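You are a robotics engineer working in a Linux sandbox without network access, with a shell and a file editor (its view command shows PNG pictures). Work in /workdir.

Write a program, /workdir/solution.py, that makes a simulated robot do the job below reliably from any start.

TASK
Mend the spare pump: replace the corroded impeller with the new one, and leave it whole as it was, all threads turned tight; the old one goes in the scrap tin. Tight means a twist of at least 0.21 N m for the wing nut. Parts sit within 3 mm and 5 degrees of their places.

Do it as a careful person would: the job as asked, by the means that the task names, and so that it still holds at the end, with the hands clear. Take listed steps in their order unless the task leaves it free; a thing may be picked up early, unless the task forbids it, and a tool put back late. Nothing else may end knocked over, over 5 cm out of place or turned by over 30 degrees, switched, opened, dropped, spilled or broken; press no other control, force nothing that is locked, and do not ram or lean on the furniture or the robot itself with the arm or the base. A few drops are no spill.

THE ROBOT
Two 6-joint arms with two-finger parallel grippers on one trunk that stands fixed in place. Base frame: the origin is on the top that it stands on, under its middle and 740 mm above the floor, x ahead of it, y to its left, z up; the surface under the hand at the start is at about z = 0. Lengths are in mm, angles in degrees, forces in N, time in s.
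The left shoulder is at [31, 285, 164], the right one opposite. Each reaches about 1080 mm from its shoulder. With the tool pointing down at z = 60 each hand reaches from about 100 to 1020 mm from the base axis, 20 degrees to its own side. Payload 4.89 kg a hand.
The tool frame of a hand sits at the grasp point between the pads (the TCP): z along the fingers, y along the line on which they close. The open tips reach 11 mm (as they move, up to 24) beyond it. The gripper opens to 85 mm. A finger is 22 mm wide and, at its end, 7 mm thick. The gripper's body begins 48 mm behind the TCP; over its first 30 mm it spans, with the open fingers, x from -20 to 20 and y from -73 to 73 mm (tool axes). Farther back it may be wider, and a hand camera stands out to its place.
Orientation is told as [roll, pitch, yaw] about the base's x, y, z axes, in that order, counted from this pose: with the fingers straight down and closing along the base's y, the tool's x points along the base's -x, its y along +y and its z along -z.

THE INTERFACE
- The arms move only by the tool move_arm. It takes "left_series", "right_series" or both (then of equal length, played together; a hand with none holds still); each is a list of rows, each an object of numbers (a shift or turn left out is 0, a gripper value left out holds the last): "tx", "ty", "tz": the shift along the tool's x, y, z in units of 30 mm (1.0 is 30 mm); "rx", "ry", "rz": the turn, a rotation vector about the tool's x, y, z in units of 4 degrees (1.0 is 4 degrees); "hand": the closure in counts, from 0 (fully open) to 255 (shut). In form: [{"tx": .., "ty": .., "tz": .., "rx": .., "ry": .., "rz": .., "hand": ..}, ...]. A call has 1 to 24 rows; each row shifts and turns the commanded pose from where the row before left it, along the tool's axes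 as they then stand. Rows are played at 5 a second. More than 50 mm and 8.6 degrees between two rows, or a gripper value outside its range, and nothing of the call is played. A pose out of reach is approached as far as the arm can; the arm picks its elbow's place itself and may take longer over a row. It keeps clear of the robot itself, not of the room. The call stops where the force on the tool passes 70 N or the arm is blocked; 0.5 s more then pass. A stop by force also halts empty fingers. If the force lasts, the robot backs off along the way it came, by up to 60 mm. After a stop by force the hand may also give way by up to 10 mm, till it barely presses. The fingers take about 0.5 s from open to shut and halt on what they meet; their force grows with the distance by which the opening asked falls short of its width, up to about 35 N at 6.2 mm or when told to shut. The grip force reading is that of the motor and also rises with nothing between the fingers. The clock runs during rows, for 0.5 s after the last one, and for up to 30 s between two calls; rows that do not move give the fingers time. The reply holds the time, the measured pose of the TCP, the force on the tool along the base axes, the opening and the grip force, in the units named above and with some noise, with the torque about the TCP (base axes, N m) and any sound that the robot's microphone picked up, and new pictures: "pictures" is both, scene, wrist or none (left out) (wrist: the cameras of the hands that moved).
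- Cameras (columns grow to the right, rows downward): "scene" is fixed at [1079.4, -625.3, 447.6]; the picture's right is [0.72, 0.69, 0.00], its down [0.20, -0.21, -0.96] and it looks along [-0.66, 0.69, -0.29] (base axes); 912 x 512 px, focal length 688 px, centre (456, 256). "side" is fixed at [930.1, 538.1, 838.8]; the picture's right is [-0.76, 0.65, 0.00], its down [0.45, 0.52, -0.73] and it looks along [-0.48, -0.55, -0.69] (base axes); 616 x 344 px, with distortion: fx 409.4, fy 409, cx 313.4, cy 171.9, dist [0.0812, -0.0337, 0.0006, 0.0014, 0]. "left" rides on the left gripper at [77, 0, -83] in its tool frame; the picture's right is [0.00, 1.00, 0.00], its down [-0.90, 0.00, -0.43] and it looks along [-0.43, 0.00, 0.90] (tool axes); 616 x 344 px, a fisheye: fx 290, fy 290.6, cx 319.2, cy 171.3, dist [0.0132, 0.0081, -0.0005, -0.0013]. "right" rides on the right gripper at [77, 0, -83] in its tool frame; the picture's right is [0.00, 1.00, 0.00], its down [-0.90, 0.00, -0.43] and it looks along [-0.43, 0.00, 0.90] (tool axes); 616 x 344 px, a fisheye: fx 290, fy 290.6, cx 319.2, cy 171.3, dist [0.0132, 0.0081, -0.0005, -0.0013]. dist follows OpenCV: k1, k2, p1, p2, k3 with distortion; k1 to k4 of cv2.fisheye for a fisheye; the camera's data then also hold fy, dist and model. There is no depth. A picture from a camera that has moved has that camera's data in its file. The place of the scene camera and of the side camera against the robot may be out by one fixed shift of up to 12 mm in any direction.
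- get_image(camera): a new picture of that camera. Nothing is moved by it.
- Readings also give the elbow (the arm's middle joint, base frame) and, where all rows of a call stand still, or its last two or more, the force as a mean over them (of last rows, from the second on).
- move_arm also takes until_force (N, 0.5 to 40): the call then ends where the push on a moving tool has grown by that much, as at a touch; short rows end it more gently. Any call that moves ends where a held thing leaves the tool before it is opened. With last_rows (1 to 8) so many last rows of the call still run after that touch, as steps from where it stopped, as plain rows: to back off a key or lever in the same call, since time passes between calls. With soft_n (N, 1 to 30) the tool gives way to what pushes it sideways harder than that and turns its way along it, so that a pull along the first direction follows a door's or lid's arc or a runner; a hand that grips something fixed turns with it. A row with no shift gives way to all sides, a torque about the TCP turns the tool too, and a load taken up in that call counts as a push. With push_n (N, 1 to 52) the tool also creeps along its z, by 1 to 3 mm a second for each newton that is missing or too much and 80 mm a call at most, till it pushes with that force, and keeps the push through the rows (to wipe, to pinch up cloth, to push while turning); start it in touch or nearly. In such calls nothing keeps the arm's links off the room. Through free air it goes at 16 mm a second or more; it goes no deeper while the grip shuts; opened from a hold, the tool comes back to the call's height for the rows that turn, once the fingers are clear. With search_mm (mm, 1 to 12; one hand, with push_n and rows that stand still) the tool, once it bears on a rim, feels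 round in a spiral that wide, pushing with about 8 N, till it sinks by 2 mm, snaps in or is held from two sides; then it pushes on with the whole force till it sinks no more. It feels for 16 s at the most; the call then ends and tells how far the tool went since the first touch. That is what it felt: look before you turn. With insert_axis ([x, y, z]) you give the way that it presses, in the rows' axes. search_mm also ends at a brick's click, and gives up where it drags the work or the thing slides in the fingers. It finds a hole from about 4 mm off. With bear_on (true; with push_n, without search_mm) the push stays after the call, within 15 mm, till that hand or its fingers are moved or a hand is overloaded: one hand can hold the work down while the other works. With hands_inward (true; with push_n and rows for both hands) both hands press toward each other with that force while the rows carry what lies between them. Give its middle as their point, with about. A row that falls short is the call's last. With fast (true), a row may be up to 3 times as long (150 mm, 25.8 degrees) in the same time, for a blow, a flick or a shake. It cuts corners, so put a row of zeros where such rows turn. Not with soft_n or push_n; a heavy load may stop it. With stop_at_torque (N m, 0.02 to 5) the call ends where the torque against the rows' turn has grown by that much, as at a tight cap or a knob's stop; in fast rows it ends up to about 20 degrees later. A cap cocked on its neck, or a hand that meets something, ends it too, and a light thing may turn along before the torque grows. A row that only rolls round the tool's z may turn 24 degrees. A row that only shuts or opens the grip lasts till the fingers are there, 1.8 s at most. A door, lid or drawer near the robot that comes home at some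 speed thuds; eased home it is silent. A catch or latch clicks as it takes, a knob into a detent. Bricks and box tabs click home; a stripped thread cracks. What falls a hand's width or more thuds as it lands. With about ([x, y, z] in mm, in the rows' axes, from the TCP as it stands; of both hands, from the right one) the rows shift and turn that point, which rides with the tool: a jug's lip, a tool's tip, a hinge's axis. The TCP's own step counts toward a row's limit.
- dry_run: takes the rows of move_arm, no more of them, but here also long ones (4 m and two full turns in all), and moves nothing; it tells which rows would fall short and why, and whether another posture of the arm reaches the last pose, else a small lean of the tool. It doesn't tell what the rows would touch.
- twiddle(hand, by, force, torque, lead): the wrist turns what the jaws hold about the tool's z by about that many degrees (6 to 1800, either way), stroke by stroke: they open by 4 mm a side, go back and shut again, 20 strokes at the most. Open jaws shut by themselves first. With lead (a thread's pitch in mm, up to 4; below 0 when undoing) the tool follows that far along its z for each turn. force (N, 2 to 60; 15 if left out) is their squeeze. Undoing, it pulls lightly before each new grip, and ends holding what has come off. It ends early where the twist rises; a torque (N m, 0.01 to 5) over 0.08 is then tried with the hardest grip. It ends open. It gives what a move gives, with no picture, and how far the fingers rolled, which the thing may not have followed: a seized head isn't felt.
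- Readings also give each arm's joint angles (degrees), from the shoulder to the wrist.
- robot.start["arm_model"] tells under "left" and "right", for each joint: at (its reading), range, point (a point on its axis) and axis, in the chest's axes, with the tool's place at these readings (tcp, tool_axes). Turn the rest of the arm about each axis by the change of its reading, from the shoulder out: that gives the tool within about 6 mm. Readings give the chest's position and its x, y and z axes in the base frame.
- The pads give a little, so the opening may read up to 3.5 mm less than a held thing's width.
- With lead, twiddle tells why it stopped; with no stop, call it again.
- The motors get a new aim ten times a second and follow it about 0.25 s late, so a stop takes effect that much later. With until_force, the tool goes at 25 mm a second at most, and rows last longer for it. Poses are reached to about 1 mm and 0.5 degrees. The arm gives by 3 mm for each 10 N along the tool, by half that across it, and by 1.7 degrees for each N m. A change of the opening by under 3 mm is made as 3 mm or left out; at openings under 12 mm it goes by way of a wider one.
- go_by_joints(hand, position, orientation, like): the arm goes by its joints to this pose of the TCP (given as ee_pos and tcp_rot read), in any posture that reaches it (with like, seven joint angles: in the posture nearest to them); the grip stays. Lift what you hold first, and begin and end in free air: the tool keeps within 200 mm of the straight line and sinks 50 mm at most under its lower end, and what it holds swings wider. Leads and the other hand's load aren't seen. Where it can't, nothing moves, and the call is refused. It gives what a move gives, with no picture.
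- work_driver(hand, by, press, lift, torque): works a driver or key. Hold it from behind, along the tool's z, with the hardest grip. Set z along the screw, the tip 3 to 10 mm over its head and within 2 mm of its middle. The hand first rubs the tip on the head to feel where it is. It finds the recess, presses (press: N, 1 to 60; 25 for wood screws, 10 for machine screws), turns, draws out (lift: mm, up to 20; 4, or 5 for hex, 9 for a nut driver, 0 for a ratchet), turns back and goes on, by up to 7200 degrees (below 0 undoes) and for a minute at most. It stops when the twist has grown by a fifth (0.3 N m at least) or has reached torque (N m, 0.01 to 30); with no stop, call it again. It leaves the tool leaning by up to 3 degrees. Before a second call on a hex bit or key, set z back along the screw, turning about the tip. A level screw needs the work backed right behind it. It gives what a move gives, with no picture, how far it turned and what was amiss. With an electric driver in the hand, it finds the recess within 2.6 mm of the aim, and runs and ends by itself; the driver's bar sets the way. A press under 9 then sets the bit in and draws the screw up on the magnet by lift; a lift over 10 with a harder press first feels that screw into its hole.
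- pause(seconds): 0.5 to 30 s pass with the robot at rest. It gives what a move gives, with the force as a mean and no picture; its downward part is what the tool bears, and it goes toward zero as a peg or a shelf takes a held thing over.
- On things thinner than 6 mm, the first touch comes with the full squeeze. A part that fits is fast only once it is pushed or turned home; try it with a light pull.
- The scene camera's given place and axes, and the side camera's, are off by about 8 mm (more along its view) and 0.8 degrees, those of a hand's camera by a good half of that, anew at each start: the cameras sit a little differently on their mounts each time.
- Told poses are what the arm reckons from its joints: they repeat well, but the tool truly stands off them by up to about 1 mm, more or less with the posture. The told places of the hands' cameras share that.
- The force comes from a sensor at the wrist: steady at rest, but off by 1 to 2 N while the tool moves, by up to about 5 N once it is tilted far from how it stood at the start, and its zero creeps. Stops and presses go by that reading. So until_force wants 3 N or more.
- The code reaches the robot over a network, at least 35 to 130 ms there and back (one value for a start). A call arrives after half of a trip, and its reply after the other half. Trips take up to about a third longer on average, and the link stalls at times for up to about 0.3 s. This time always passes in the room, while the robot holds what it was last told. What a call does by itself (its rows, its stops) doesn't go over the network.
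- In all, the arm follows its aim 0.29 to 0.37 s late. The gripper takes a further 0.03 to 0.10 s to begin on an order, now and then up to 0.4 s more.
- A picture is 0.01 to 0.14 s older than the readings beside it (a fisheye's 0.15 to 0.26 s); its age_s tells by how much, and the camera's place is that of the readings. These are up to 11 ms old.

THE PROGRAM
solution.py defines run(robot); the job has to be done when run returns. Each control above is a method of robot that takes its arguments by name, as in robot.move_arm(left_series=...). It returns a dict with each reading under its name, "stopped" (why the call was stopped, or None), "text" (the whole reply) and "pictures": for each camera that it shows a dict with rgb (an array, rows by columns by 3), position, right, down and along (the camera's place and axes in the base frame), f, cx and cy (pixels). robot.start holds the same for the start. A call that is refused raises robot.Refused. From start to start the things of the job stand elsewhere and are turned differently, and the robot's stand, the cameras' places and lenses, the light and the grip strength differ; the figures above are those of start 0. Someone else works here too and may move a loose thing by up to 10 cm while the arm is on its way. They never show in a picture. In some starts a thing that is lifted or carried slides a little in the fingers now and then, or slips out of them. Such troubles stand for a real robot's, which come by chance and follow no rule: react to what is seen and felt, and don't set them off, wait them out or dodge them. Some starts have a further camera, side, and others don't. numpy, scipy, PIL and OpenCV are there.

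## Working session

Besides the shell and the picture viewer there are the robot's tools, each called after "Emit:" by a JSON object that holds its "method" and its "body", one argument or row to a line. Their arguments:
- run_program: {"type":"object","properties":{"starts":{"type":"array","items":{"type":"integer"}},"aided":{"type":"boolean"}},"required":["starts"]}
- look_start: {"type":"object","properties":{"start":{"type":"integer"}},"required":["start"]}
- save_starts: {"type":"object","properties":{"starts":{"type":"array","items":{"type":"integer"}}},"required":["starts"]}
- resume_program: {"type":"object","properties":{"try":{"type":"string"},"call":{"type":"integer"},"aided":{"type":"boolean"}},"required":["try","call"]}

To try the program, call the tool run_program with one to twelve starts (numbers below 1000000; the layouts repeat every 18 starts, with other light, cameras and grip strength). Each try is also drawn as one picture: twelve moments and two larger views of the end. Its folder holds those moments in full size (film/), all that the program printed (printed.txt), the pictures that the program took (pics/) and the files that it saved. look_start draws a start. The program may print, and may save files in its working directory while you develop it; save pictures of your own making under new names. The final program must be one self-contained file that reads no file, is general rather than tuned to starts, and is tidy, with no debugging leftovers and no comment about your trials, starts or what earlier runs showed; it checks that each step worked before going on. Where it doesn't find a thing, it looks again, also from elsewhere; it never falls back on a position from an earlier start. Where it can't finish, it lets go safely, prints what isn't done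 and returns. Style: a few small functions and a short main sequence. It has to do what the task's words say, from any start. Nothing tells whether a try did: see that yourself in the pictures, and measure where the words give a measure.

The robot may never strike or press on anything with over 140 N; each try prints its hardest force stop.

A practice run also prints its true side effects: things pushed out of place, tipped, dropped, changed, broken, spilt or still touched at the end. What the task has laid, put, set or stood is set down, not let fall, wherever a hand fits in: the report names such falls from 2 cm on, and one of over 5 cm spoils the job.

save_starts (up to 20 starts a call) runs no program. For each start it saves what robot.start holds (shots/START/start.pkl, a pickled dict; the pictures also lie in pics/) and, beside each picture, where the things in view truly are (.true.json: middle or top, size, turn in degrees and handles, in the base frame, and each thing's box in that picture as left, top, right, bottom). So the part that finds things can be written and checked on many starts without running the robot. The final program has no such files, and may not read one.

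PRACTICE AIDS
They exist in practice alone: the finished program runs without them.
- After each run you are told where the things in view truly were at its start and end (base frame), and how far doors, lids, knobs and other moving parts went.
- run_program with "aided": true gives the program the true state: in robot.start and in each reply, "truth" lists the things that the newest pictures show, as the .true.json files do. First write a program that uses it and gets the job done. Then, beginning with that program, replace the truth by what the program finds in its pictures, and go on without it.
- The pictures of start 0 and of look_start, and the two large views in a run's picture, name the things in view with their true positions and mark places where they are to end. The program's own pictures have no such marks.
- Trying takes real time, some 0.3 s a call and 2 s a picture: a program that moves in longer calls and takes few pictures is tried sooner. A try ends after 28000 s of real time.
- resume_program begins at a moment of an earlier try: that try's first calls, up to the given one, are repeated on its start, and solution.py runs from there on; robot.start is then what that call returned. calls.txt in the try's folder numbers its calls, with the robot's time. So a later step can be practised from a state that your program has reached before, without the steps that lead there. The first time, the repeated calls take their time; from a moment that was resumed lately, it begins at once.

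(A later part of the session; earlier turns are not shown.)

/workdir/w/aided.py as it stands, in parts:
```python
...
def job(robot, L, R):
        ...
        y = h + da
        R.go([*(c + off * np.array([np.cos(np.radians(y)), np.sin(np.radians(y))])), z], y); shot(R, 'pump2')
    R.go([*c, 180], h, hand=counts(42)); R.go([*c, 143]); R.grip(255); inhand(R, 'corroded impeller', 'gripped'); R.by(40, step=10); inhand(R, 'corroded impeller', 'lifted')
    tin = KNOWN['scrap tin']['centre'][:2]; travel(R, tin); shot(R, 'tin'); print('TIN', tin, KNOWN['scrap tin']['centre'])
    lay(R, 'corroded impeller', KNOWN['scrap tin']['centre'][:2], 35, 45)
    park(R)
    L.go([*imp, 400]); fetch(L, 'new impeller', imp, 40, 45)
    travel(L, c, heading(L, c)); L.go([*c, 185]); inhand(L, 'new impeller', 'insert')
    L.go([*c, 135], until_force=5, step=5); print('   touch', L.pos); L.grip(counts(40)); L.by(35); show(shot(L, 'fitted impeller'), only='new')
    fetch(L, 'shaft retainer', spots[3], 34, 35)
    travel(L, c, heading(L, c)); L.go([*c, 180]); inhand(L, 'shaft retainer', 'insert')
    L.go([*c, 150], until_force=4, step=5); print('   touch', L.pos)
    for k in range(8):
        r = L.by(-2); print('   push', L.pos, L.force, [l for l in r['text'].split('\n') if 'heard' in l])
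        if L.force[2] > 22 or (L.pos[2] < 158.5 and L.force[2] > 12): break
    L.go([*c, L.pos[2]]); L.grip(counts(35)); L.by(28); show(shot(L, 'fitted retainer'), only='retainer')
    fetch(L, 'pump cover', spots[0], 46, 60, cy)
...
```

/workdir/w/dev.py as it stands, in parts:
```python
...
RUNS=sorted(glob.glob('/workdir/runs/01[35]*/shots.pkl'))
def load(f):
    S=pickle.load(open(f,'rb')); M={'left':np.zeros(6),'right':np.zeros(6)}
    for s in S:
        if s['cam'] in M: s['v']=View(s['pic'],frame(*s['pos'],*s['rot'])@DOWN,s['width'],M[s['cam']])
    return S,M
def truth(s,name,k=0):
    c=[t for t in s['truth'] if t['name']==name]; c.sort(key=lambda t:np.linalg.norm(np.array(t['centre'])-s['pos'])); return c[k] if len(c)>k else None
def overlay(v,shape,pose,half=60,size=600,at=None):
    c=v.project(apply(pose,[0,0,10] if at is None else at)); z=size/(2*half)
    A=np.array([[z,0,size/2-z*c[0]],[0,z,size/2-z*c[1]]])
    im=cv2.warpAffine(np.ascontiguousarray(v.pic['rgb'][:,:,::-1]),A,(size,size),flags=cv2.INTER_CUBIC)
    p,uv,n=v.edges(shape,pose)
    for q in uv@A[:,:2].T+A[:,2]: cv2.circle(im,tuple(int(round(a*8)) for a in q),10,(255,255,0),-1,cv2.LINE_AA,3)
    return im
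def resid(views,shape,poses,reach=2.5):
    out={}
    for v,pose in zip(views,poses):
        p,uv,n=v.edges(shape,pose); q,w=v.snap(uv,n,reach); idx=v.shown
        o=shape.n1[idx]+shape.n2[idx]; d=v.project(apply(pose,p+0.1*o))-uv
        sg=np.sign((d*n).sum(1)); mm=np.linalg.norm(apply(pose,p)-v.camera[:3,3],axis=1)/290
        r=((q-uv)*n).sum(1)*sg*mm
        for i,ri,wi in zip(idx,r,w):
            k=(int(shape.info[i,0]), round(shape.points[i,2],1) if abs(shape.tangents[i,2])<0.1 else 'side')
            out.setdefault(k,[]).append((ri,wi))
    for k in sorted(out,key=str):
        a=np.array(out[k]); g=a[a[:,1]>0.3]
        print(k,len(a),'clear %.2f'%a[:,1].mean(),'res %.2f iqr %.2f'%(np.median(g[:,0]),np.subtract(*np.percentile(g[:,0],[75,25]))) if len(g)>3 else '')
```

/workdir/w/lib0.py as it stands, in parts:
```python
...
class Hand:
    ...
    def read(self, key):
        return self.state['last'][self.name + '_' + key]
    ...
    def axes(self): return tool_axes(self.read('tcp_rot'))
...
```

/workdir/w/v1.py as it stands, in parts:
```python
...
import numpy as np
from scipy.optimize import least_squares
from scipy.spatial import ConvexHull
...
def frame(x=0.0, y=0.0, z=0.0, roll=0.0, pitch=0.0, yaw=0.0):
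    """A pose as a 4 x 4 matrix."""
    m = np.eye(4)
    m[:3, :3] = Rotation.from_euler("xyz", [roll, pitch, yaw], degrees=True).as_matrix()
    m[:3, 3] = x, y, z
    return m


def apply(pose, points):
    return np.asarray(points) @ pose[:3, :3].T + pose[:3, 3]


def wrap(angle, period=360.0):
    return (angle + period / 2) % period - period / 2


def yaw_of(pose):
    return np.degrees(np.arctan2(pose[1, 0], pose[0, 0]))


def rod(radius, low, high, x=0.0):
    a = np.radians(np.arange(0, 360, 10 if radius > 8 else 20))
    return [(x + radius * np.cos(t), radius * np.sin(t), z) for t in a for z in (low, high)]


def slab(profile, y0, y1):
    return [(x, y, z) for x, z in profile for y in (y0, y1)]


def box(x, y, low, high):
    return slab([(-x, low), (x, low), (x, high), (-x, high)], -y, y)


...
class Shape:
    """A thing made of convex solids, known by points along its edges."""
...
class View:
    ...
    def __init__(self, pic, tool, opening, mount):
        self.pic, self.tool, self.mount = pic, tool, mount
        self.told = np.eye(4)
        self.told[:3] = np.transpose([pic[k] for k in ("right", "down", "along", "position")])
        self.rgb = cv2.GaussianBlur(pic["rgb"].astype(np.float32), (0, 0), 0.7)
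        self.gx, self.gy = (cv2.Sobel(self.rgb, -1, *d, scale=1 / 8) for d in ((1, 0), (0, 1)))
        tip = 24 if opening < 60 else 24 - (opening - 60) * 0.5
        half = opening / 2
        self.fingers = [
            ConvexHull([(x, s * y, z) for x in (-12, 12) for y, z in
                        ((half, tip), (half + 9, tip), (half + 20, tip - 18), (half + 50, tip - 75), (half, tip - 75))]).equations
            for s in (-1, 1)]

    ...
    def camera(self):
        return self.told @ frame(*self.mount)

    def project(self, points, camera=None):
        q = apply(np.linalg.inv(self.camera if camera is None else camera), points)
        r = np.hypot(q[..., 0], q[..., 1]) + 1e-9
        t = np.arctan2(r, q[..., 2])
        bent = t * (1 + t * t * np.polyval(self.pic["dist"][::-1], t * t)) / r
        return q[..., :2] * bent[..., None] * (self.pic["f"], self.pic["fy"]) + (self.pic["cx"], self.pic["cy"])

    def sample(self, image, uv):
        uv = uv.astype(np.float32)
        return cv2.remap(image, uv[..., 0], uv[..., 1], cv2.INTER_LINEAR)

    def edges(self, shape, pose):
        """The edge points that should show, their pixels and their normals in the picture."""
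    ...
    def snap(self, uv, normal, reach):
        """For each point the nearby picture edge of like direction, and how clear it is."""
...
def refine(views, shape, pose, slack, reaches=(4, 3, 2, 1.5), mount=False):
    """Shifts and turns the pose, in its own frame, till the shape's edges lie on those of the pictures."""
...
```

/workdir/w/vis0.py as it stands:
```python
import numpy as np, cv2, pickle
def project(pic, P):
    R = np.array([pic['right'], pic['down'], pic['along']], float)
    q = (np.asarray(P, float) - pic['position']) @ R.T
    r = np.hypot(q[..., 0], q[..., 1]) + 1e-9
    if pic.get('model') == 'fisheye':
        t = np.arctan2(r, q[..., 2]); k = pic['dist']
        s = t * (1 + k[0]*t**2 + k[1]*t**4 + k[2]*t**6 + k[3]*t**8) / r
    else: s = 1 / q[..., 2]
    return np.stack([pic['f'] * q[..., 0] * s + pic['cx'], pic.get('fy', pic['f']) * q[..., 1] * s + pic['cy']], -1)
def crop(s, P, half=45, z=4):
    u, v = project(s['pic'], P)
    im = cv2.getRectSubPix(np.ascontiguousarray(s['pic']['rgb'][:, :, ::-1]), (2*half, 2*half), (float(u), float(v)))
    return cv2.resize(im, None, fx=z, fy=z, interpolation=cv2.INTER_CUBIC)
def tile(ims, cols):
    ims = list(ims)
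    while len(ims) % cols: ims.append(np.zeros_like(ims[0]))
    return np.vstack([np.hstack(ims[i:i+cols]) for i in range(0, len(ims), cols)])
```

View /workdir/w/s.png

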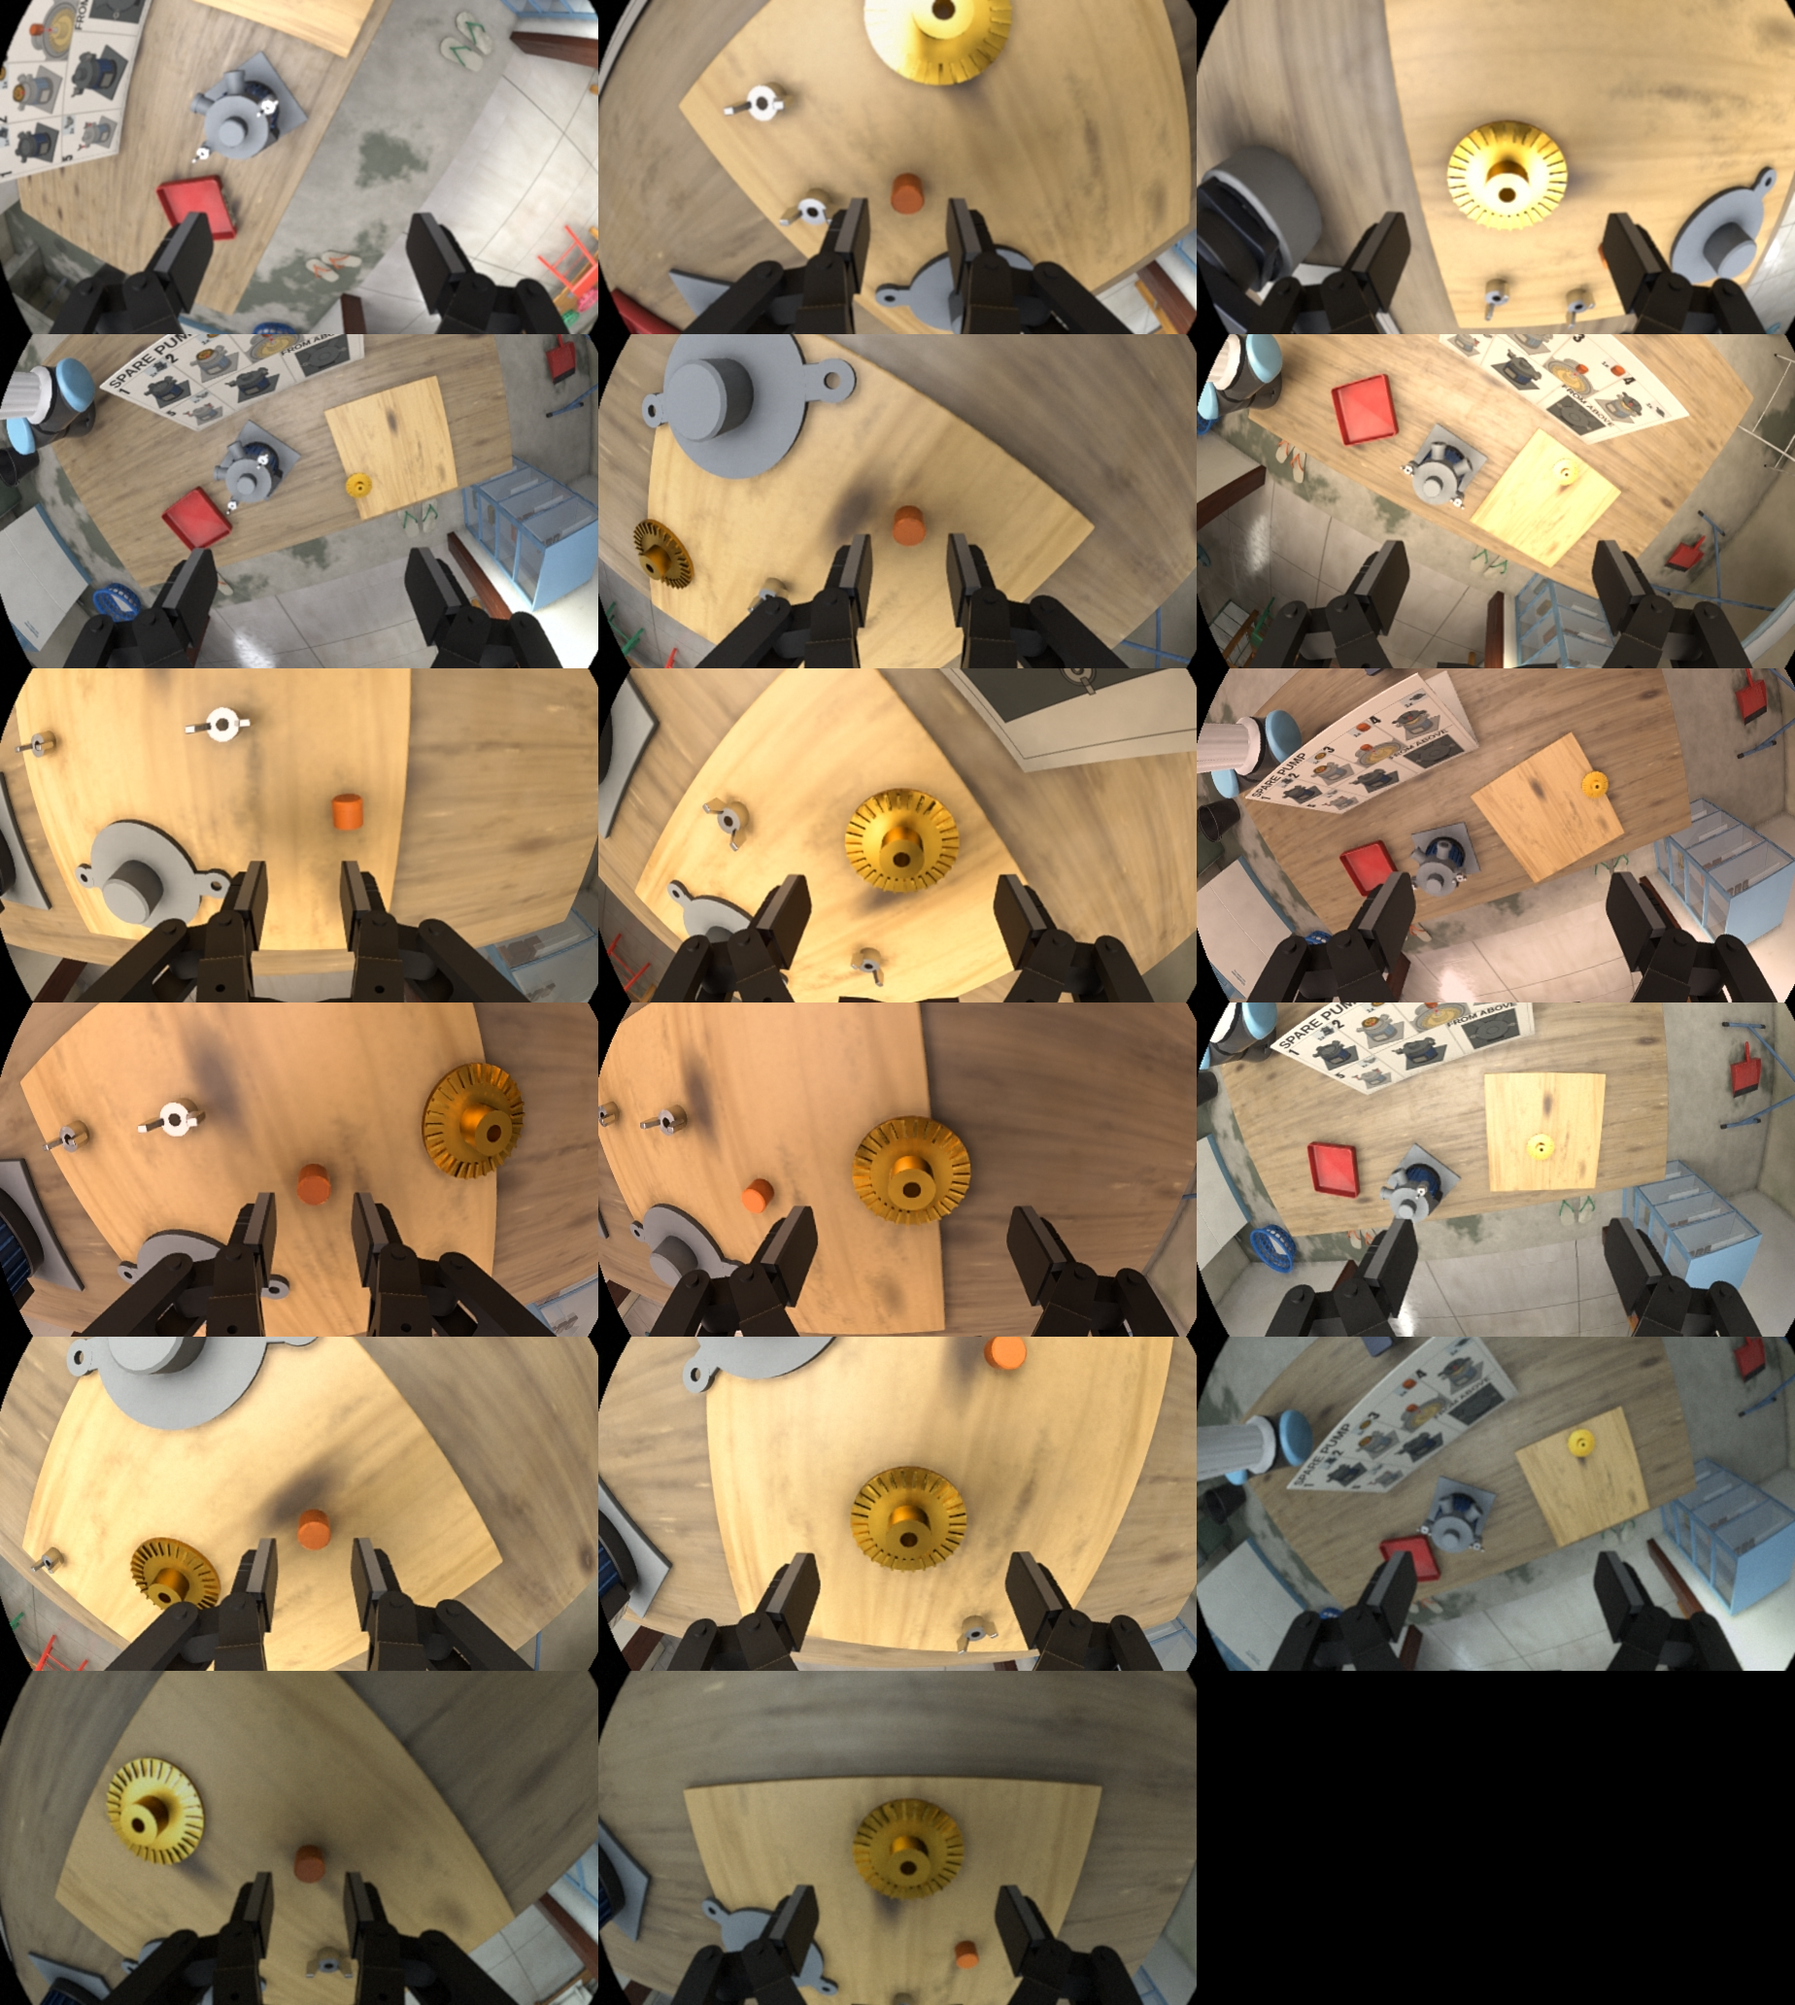

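```bash
cd /workdir/w; python3 - <<'E'
s=open('v1.py').read()
s=s.replace("from scipy.optimize","from scipy.ndimage import maximum_filter, uniform_filter\nfrom scipy.optimize")
s=s.replace('''        tip = 24 if''','''        energy = (self.gx ** 2 + self.gy ** 2).sum(2)
        energy += 4 * np.median(energy) + 4
        grain = np.dstack([(self.gx ** 2 - self.gy ** 2).sum(2), 2 * (self.gx * self.gy).sum(2)]) / energy[..., None]
        self.grain = cv2.GaussianBlur(grain, (0, 0), 1.0)
        logs = np.log(self.rgb + 4)
        tint = logs[..., [0, 2]] - logs[..., [1]]
        self.tint = tint - np.median(tint[-40:, 110:180], axis=(0, 1))
        tip = 24 if''')
s+='''

def paint(view, colour):
    """How well each pixel fits a colour, given as middle and spread of log(R/G) and log(B/G)."""
    return 1 / (1 + (((view.tint - colour[:2]) / colour[2:]) ** 2).sum(2).astype(np.float32) ** 2)


def quality(views, shape, pose):
    """The share of the shape's edges that the pictures bear out."""
    hits = [np.zeros(10)]
    for v in views:
        _, uv, normal = v.edges(shape, pose)
        if len(uv):
            found, clear = v.snap(uv, normal, 2.0)
            hits.append(np.minimum(2 * clear, 1) * np.exp(-((found - uv) ** 2).sum(1) / 2))
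    return np.concatenate(hits).mean()


def sweep(views, shape, poses, shifts):
    """Tries every pose at every shift and gives the best of each pose, best first."""
    tried = []
    for pose in poses:
        total, count = np.zeros(len(shifts)), 10
        for v in views:
            points, _, normal = v.edges(shape, pose)
            if len(points):
                some = np.linspace(0, len(points) - 1, min(len(points), 120)).astype(int)
                nx, ny = normal[some].T
                grain = v.sample(v.grain, v.project(apply(pose, points[some]) + shifts[:, None]))
                total += (grain[..., 0] @ (nx * nx - ny * ny) + grain[..., 1] @ (2 * nx * ny)) * len(points) / len(some)
                count += len(points)
        tried.append((total.max() / count, frame(*shifts[total.argmax()]) @ pose))
    return [pose for _, pose in sorted(tried, key=lambda t: -t[0])]


def lattice(*spans):
    return np.stack(np.meshgrid(*spans, indexing="ij"), -1)


def match(views, shape, poses, slack, span=(8, 8, 0), axes=np.eye(3), keep=3):
    """The best fit near any of the poses, and its quality."""
    step = min(np.linalg.norm(v.camera[:3, 3] - poses[0][:3, 3]) for v in views) / 110
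    shifts = lattice(*[np.arange(-n, n + 1) * step for n in span]).reshape(-1, 3) @ axes.T
    fits = [refine(views, shape, p, slack) for p in sweep(views, shape, poses, shifts)[:keep]]
    return max(((quality(views, shape, p), p) for p in fits), key=lambda t: t[0])


def blobs(views, colour, size, middle, reach, heights, count=4):
    """Where patches of a colour and size lie, as seen from all the views."""
    span = np.arange(-reach, reach, size / 8)
    grid = lattice(middle[0] + span, middle[1] + span, heights)
    total, seen = 0, 0.3
    for v in views:
        uv = v.project(grid).reshape(len(span), -1, 2)
        lit = (v.rgb.max(2) > 45).astype(np.float32)
        total, seen = total + v.sample(paint(v, colour) * lit, uv), seen + v.sample(lit, uv)
    share = (total / seen).reshape(grid.shape[:3])
    fit = uniform_filter(share, (7, 7, 1)) - uniform_filter(share, (13, 13, 1))
    peaks = fit == maximum_filter(fit, (7, 7, 5))
    return grid[peaks][np.argsort(-fit[peaks])[:count]]
'''
open('v1.py','w').write(s)
E
cat > shapes.py <<'E'
from v1 import *
def cover(z):
    return [rod(47.2, z, z + 6), rod(19, z + 6, z + 30.5) + rod(17.5, z + 31, z + 32), box(58, 9, z + 0.3, z + 5.7),
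            rod(10.5, z, z + 6, 60), rod(10.5, z, z + 6, -60)]
def both(r, low, high): return [rod(r, low, high, 60), rod(r, low, high, -60)]
WING = [(6.3, 4), (9, 4), (16.4, 14), (16.4, 22), (12.9, 22), (6.3, 13)]
BODY = [box(75, 75, 0, 5), rod(51.5, 5, 95), rod(47, 95, 122)]
CLOSED = Shape(3, *BODY, *cover(122), *both(8.6, 128, 141), *both(3.2, 128, 141.1))
BARE = Shape(3, *BODY, *cover(122), *both(3, 128, 142), *both(4, 122, 128.1))
OPEN = Shape(3, *BODY, rod(43, 121, 122.1), rod(40.5, 121, 122.1), rod(35.5, 121, 122.1), box(58, 9, 112.3, 121.7), *both(10.5, 112, 122), *both(3, 122, 142))
COVER = Shape(3, *cover(0), *both(4, -0.1, 6.1))
NUT = Shape(1.5, rod(8.6, 0, 13), rod(3.2, -0.1, 13.1), slab(WING, -1.7, 1.7), slab([(-x, z) for x, z in WING], -1.7, 1.7))
RETAINER = Shape(1.5, rod(8.5, 0, 14) + rod(7.6, 14, 15), rod(4, -0.1, 10))
IMPELLER = Shape(2, rod(33, 0, 3), rod(11.5, 3, 20), rod(4.3, -0.1, 20.1))
TIN = Shape(5, box(75, 75, 0, 32))
BOARD = Shape(8, box(140, 150, 0, 9))
GREY, RED, BRASS, PINE, ORANGE, GREEN = (-0.08, 0.08, 0.09, 0.11), (0.72, 0.03, 0.35, 0.2), (0.2, -1.2, 0.35, 0.65), (0.1, -0.35, 0.15, 0.13), (0.48, -0.55, 0.22, 0.35), (-0.48, -0.11, 0.2, 0.15)
E
cat > c.py <<'E'
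from dev import *
from shapes import *
import time
SH={'wing nut':(NUT,11,180),'pump cover':(COVER,16,180),'shaft retainer':(RETAINER,7.5,0),'new impeller':(IMPELLER,10,0),'corroded impeller':(IMPELLER,10,0)}
R={k:([],[]) for k in ('wing nut','pump cover','shaft retainer','new impeller','corroded impeller','OPEN','BARE','CLOSED')}
MO={}
rng=np.random.default_rng(0)
for f in RUNS:
    S,M=load(f); views=[s['v'] for s in S if s['tag']=='pump']; t=truth(S[5],'pump cover')
    p=refine(views,CLOSED,frame(*t['centre'][:2],0,yaw=t['yaw']),[10,10,0,0,0,0.2],(14,12,8,6,4,3,2,1.5),mount=True)
    R['CLOSED'][0].extend(views);R['CLOSED'][1].extend([p]*4)
    views=[s['v'] for s in S if s['tag']=='pump2']
    if views: q=refine(views,OPEN,p,[10,10,0,0,0,0.2],(14,12,8,6,4,3,2,1.5),mount=True); print('right',M['right'].round(2),(q-p)[:2,3].round(2)); R['OPEN'][0].extend(views);R['OPEN'][1].extend([q]*3)
    MO[f]=M
    print(f[14:-10],M['left'].round(2)); out=''
    for i,s in enumerate(S):
        tag=s['tag']; name=tag.split(' ',1)[-1]
        if tag.startswith(('laid','near','far')) and name in SH:
            sh,h,per=SH[name]; t=truth(s,name); z=4 if name.startswith('corr') else 9
            if t['tilt']>3: continue
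            g=np.array(t['centre'][:2])+rng.uniform(-6,6,2)
            t0=time.time(); sc,q=match([s['v']],sh,[frame(*g,z,yaw=a) for a in np.arange(0,per+1,6)],[3,3,0,0,0,10*bool(per)])
            out+=f"{tag[:8]} {sc:.2f} {(q[:2,3]-t['centre'][:2]).round(1)} {wrap(yaw_of(q)-t['yaw'],180)*bool(per):.0f} | "
            R[name][0].append(s['v']);R[name][1].append(q)
        if tag in('bare cover','open'):
            k='BARE' if tag[0]=='b' else 'OPEN'; t=truth(s,'pump motor'); sc,q=match([s['v']],globals()[k],[p],[3,3,0,0,0,10]); R[k][0].append(s['v']);R[k][1].append(q)
            out+=f"{tag[:8]} {sc:.2f} {(q-p)[:2,3].round(1)} {yaw_of(q)-yaw_of(p):.1f} | "
    print(out)
pickle.dump(MO,open('mounts.pkl','wb'))
ims=[]
for k,(V,P) in R.items():
    sh=SH[k][0] if k in SH else globals()[k]
    if k in('wing nut','shaft retainer','new impeller','OPEN','pump cover'): print(k); resid(V,sh,P)
for k,j,h,at in (('wing nut',0,45,10),('wing nut',2,40,10),('shaft retainer',0,35,7),('new impeller',1,80,10),('OPEN',3,130,110),('BARE',1,130,110)):
    ims.append(overlay(R[k][0][j],SH[k][0] if k in SH else globals()[k],R[k][1][j],h,at=[0,0,at]))
cv2.imwrite('s.png',tile(ims,3))
E
sed -i 's/round(shape.points\[i,2\],1)/float(round(shape.points[i,2],1))/' dev.py; python3 c.py
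```

```text
right [ 1.58 -1.77 -1.36 -0.54  0.8  -0.03] [ 0.02 -0.96]
013_start17 [ 0.24  2.46  3.14  0.18  0.04 -0.01]
laid win 0.68 [0.8 1.2] -1 | laid win 0.65 [1.2 0.5] -1 | bare cov 0.48 [ 0.4 -0.1] -0.1 | laid pum 0.77 [0.3 1.3] -0 | open 0.43 [-0.2 -0.1] 0.1 | laid sha 0.77 [0.9 1. ] 0 | laid cor 0.41 [ 2.2 -0.2] 0 | far new  0.63 [ 0.8 -0.4] 0 | near new 0.54 [0.2 0.2] 0 | far shaf 0.75 [0.9 0.4] 0 | near sha 0.79 [1.1 0.4] 0 | far pump 0.76 [0.4 1. ] 0 | near pum 0.78 [0.  1.2] -0 | far wing 0.62 [0.5 0.8] 0 | near win 0.64 [0.7 0.9] 0 | far wing 0.62 [1.4 0.8] -0 | near win 0.64 [1.2 0.9] -0 | 
right [ 0.08  3.6  -5.33  0.27  0.31 -0.63] [-0.4   0.02]
015_start1 [-0.99  0.61 -0.52 -0.32  0.52 -1.5 ]
laid win 0.56 [1.1 0.8] 1 | laid win 0.57 [1.  0.5] 1 | bare cov 0.51 [-1.2  0.7] 0.3 | laid pum 0.77 [-0.   0.4] 2 | open 0.48 [-1.4  0.1] 0.8 | laid sha 0.76 [0.2 1.1] 0 | 
right [ 1.84 17.61 -7.27  3.8  -0.08 -0.04] [-0.29 -0.05]
015_start11 [ 2.02  2.85 -4.66 -0.32  0.54  0.15]
laid win 0.69 [-0.8 -0.4] -1 | laid win 0.67 [-1.5 -0.9] 0 | bare cov 0.51 [ 0.4 -0.5] 0.1 | laid pum 0.80 [-0.5 -0.3] 0 | open 0.49 [-0.  -0.5] 0.3 | laid cor 0.44 [-4.1 -4.8] -0 | far new  0.63 [-0.1 -0.1] -0 | near new 0.54 [-0.7 -0.5] -0 | far pump 0.79 [ 0.5 -0.9] -0 | near pum 0.81 [-0.4 -0.3] 0 | 
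right [ 0.05 -0.58 -9.65 -1.21 -1.53 -0.5 ] [ 1.01 -2.15]
015_start12 [-2.82  6.31  1.14  0.23  0.4  -0.03]
laid win 0.65 [-0.3 -0.8] -1 | laid win 0.68 [-0.5 -0.5] 0 | bare cov 0.52 [0.5 0.2] 0.2 | laid pum 0.70 [ 0.2 -0.5] 0 | open 0.49 [0.3 0.1] -0.5 | laid sha 0.75 [ 0.1 -1.2] -0 | laid cor 0.38 [-3.2  2. ] -0 | far new  0.65 [ 0.1 -0. ] 0 | near new 0.58 [-0.5 -0.5] 0 | far shaf 0.72 [-0.1 -1.2] -0 | near sha 0.69 [-0.  -1.1] -0 | far pump 0.75 [ 0.4 -0.3] 0 | near pum 0.76 [ 0.1 -0.4] 0 | far wing 0.66 [-0.1 -0.7] -0 | near win 0.64 [-0.6 -0.5] -1 | far wing 0.71 [0.1 0. ] 1 | near win 0.67 [-0.4 -0.2] 0 | 
right [ 1.81  1.18 -9.91  0.86 -1.25 -0.61] [-0.6  -0.36]
015_start15 [-1.98 -0.98 -0.07 -0.33  0.18  0.04]
laid win 0.69 [-0.1  0.4] -0 | laid win 0.67 [0.2 0.6] 0 | bare cov 0.54 [-0.4  0.1] 0.3 | laid pum 0.80 [-0.2 -0.1] -0 | open 0.47 [-0.4 -0.2] 0.4 | laid sha 0.74 [0.1 0.3] 0 | laid cor 0.50 [0.1 3.5] 0 | far new  0.68 [0.2 0.1] 0 | near new 0.59 [0.2 0.1] 0 | far shaf 0.79 [-0.1 -0.1] 0 | near sha 0.70 [-0.5  0.1] 0 | far pump 0.77 [ 0.4 -0.2] -0 | near pum 0.80 [-0.2 -0.3] -0 | far wing 0.67 [-0.2  0.3] -0 | near win 0.68 [-0.   0.6] -0 | far wing 0.69 [0.2 0.6] -0 | near win 0.63 [-0.1  0.8] 1 | 
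015_start2 [-0.5   3.25 -1.91 -0.35  0.47 -0.74]
laid win 0.62 [-0.7  0. ] -1 | laid win 0.65 [-0.2  0.5] -0 | bare cov 0.53 [-0.2  0.2] -0.0 | 
right [-3.97 -2.09 -1.37 -0.85 -0.15  0.23] [ 1.29 -0.12]
015_start3 [-1.15 -0.75 -9.27 -0.13  0.76 -0.51]
laid win 0.58 [-0.5 -0.9] 1 | laid win 0.57 [-1.2 -0.2] 1 | bare cov 0.51 [0.1 0.1] 0.1 | laid pum 0.77 [-0.9 -0.2] 0 | open 0.46 [-0.1  0.1] 0.1 | laid sha 0.68 [ 0.3 -0. ] -0 | laid cor 0.56 [ 0.9 -0. ] -0 | far new  0.61 [-0.9 -0.2] 0 | near new 0.59 [-1.  -0.3] 0 | far shaf 0.77 [-0.1 -0. ] -0 | near sha 0.70 [-0.2 -0.4] -0 | far pump 0.76 [-0.6 -0.1] 0 | near pum 0.54 [-0.9 -0.5] 3 | far wing 0.59 [-1.5 -0.6] 0 | near win 0.58 [-1.1 -1.1] 1 | far wing 0.58 [-1.1 -0.1] 1 | near win 0.52 [-0.9 -0.4] 1 | 
wing nut
(0, 'side') 540 clear 0.56 res -0.20 iqr 0.54
(0, 0.0) 421 clear 0.45 res -0.26 iqr 0.38
(0, 13.0) 958 clear 0.79 res 0.00 iqr 0.21
(1, 13.1) 540 clear 0.93 res 0.06 iqr 0.25
(2, 'side') 800 clear 0.53 res 0.00 iqr 0.48
(2, 13.0) 44 clear 0.80 res 0.00 iqr 0.77
(2, 14.0) 44 clear 0.31 res 0.67 iqr 0.18
(2, 22.0) 240 clear 0.55 res -0.06 iqr 0.54
(2, 4.0) 11 clear 0.72 res -0.23 iqr 0.64
(3, 'side') 668 clear 0.60 res 0.00 iqr 0.36
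(3, 13.0) 16 clear 0.36 res 0.38 iqr 0.98
(3, 14.0) 16 clear 0.21 res 0.82 iqr 0.25
(3, 22.0) 240 clear 0.65 res -0.18 iqr 0.50
(3, 4.0) 7 clear 0.76 res -0.26 iqr 0.33
pump cover
(0, 'side') 64 clear 0.73 res -0.07 iqr 0.33
(0, 0.0) 489 clear 0.81 res 0.25 iqr 0.34
(0, 6.0) 1656 clear 0.70 res 0.00 iqr 0.35
(1, 'side') 256 clear 0.49 res 0.06 iqr 0.67
(1, 30.5) 333 clear 0.60 res -0.06 iqr 0.42
(1, 6.0) 243 clear 0.76 res 0.00 iqr 0.21
(2, 0.3) 96 clear 0.56 res -0.16 iqr 0.38
(2, 5.7) 179 clear 0.77 res -0.09 iqr 0.30
(3, 'side') 32 clear 0.57 res 0.17 iqr 0.60
(3, 0.0) 121 clear 0.83 res 0.07 iqr 0.38
(3, 6.0) 574 clear 0.56 res 0.08 iqr 0.32
(4, 'side') 32 clear 0.56 res 0.15 iqr 0.50
(4, 0.0) 119 clear 0.81 res 0.00 iqr 0.44
(4, 6.0) 576 clear 0.56 res 0.00 iqr 0.31
(5, 6.1) 288 clear 0.83 res -0.07 iqr 0.31
(6, 6.1) 288 clear 0.86 res -0.15 iqr 0.28
shaft retainer
(0, 'side') 234 clear 0.66 res -0.16 iqr 0.41
(0, 0.0) 220 clear 0.78 res -0.07 iqr 0.26
(0, 14.0) 248 clear 0.74 res 0.00 iqr 0.24
new impeller
(0, 'side') 40 clear 0.76 res 0.00 iqr 0.40
(0, 0.0) 390 clear 0.81 res 0.06 iqr 0.53
(0, 3.0) 1080 clear 0.68 res 0.54 iqr 0.70
(1, 'side') 160 clear 0.61 res 0.49 iqr 0.49
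(1, 20.0) 360 clear 0.52 res 0.54 iqr 0.39
(1, 3.0) 160 clear 0.75 res 0.09 iqr 0.28
(2, 20.1) 180 clear 0.93 res 0.13 iqr 0.31
OPEN
(0, 'side') 24 clear 0.28 res 0.12 iqr 1.04
(0, 0.0) 300 clear 0.69 res 0.00 iqr 1.03
(0, 5.0) 2760 clear 0.53 res 0.00 iqr 1.10
(1, 'side') 1205 clear 0.43 res 0.08 iqr 0.69
(1, 5.0) 455 clear 0.57 res -0.15 iqr 0.96
(1, 95.0) 1055 clear 0.40 res -0.16 iqr 1.40
(10, 'side') 336 clear 0.41 res -0.03 iqr 1.04
(10, 122.0) 207 clear 0.38 res -0.37 iqr 0.96
(10, 142.0) 432 clear 0.20 res 0.06 iqr 1.21
(2, 'side') 405 clear 0.82 res -0.06 iqr 0.71
(2, 122.0) 2459 clear 0.58 res 0.29 iqr 0.99
(2, 95.0) 543 clear 0.53 res -0.23 iqr 1.36
(3, 122.1) 1646 clear 0.76 res -0.44 iqr 1.07
(4, 122.1) 1647 clear 0.70 res -0.33 iqr 1.57
(5, 122.1) 1670 clear 0.77 res -0.07 iqr 0.62
(6, 112.3) 96 clear 0.43 res 0.52 iqr 0.91
(6, 121.7) 288 clear 0.50 res 0.53 iqr 0.91
(7, 'side') 92 clear 0.56 res 0.20 iqr 0.88
(7, 112.0) 169 clear 0.66 res 0.16 iqr 1.27
(7, 122.0) 795 clear 0.37 res 0.08 iqr 0.93
(8, 'side') 76 clear 0.61 res 0.07 iqr 0.71
(8, 112.0) 149 clear 0.65 res 0.22 iqr 1.11
(8, 122.0) 803 clear 0.39 res 0.06 iqr 0.76
(9, 'side') 336 clear 0.40 res 0.07 iqr 1.09
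(9, 122.0) 213 clear 0.37 res -0.34 iqr 1.18
(9, 142.0) 428 clear 0.24 res -0.14 iqr 0.98
```

View /workdir/w/s.png

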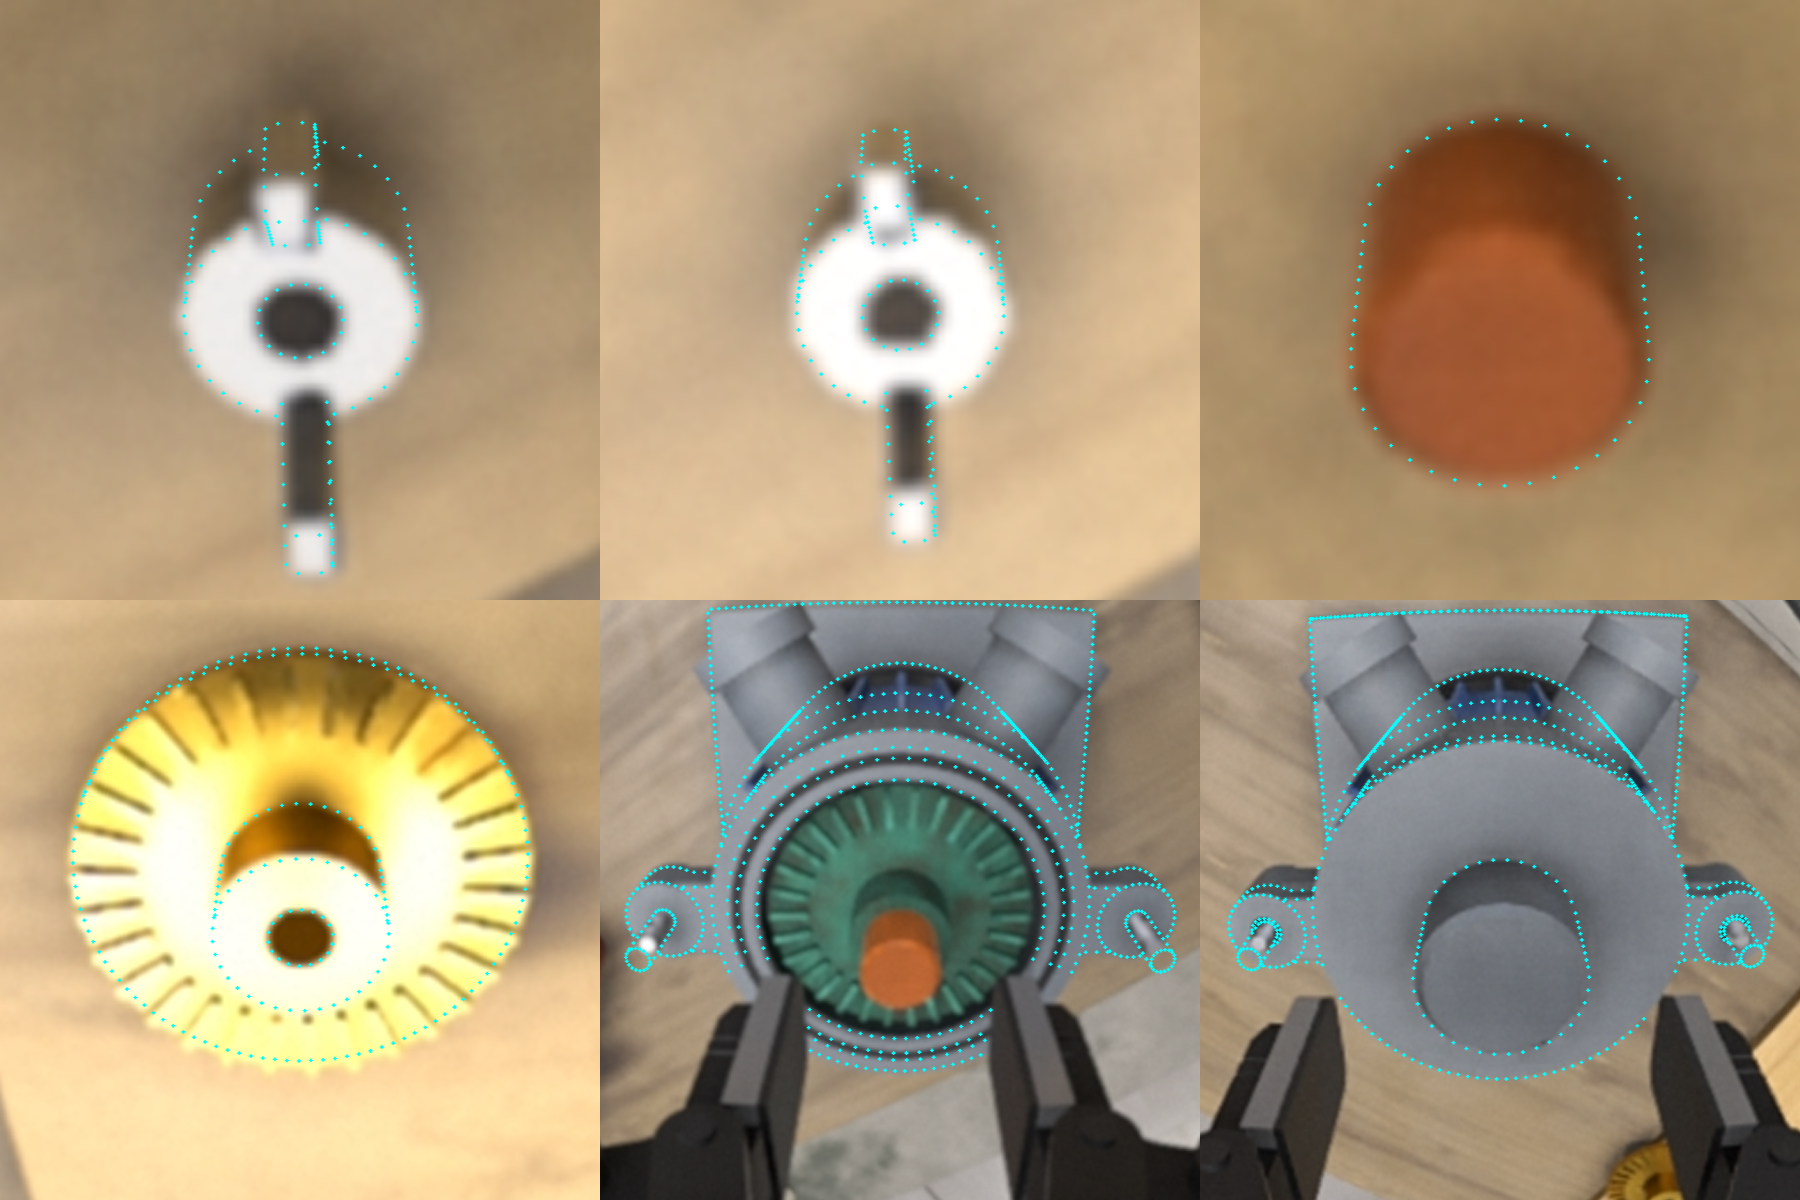

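```bash
cd /workdir/w; cat > c.py <<'E'
from dev import *
from shapes import *
MO=pickle.load(open('mounts.pkl','rb'))
def body(d):
    port=lambda r,a,b,s: apply(frame(z=d['pz'],pitch=90,yaw=90+s*d['pa']),rod(r,a,b))
    return [box(75,75,0,d['plate']),rod(d['mr'],d['plate'],d['mz']),rod(d['hr'],d['mz'],122),
      *[port(r,a,b,s) for s in(-1,1) for r,a,b in((d['pr'],40,d['p1']),(d['fr'],d['p1'],d['p2']))],
      slab([(-d['bx'],d['b0']),(d['bx'],d['b0']),(d['bx'],d['b1']),(-d['bx'],d['b1'])],-d['by'],-45),
      box(58,d['lw'],d['lz']+.3,121.7),*both(d['lr'],d['lz'],122)]
def closed(d): return Shape(4,*body(d),*cover(122),*both(8.6,128,141),*both(3.2,128,141.1))
def opened(d): return Shape(4,*body(d),rod(d['o1'],121,122.1),rod(d['o2'],121,122.1),rod(d['o3'],121,122.1),*both(d['sr'],122,d['sz']))
d=dict(plate=5,mr=51.5,mz=95,hr=47.2,pz=103,pa=30,pr=13,fr=15.5,p1=68,p2=78,bx=33,b0=25,b1=70,by=75,lw=9.5,lz=112,lr=10.6,o1=42,o2=39.5,o3=35.5,sr=3,sz=135)
C=[];O=[]
for f in RUNS:
    S,M=load(f); M['left'][:]=MO[f]['left']; t=truth(S[5],'pump motor')
    views=[s['v'] for s in S if s['tag']=='pump']
    p=refine(views,CLOSED,frame(*truth(S[5],'pump cover')['centre'][:2],0,yaw=t['yaw']),[3,3,0,0,0,3])
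    sc=[quality(views,closed(d),p@frame(yaw=a)) for a in(0,180)]; print(np.round(sc,2))
    p=p@frame(yaw=180*np.argmax(sc)); C.append((views,p))
    for s in S:
        if s['tag'] in('open','fitted impeller'): O.append(([s['v']],match([s['v']],opened(d),[p],[3,3,0,0,0,3])[1]))
C=C[:4]
def hits(V,sh):
    return sum(quality(v,sh,p)*(10+sum(len(x.edges(sh,p)[0]) for x in v)) - 0.35*sum(len(x.edges(sh,p)[0]) for x in v) for v,p in V)
def cost(d,k): return hits(O,opened(d)) if k in('o1','o2','o3','sr','sz','lw','lz','lr','hr') else hits(C,closed(d))
for steps in ((-4,-2,0,2,4),(-2,-1,0,1,2),(-1,-.5,0,.5,1)):
    for k in d:
        sc=0.25 if k in('o1','o2','o3','sr','lw','lr','hr') else 3 if k in('b0','b1','mz','pz') else 1
        c=[cost({**d,k:d[k]+s*sc},k) for s in steps]; d[k]+=steps[np.argmax(c)]*sc
    print(d,flush=True)
ims=[overlay(v,closed(d),C[0][1],150,at=[0,0,100]) for v in C[0][0][1:]]+[overlay(O[j][0][0],opened(d),O[j][1],140,at=[0,0,110]) for j in(0,1,4)]
cv2.imwrite('s.png',tile(ims,3))
E
time python3 c.py
```

```text
[0.56 0.5 ]
[0.59 0.53]
[0.59 0.52]
[0.59 0.54]
[0.6  0.53]
[0.56 0.5 ]
[0.53 0.48]
{'plate': 3, 'mr': 51.5, 'mz': 83, 'hr': 47.2, 'pz': 97, 'pa': 30, 'pr': 13, 'fr': 15.5, 'p1': 70, 'p2': 78, 'bx': 29, 'b0': 37, 'b1': 58, 'by': 71, 'lw': 10.0, 'lz': 110, 'lr': 10.6, 'o1': 42.0, 'o2': 39.5, 'o3': 35.5, 'sr': 2.0, 'sz': 135}
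{'plate': 4, 'mr': 51.5, 'mz': 83, 'hr': 47.2, 'pz': 97, 'pa': 30, 'pr': 13, 'fr': 16.5, 'p1': 70, 'p2': 78, 'bx': 28, 'b0': 43, 'b1': 52, 'by': 70, 'lw': 9.75, 'lz': 109, 'lr': 10.6, 'o1': 42.0, 'o2': 39.25, 'o3': 35.25, 'sr': 2.0, 'sz': 135}
{'plate': 3, 'mr': 51.5, 'mz': 83, 'hr': 47.325, 'pz': 97, 'pa': 30, 'pr': 13.5, 'fr': 16.0, 'p1': 70.5, 'p2': 78, 'bx': 28, 'b0': 46, 'b1': 49, 'by': 70, 'lw': 9.75, 'lz': 109, 'lr': 10.6, 'o1': 42.125, 'o2': 39.375, 'o3': 35.375, 'sr': 2.0, 'sz': 135}
real	3m7.035s
user	3m3.056s
sys	0m3.894s
```

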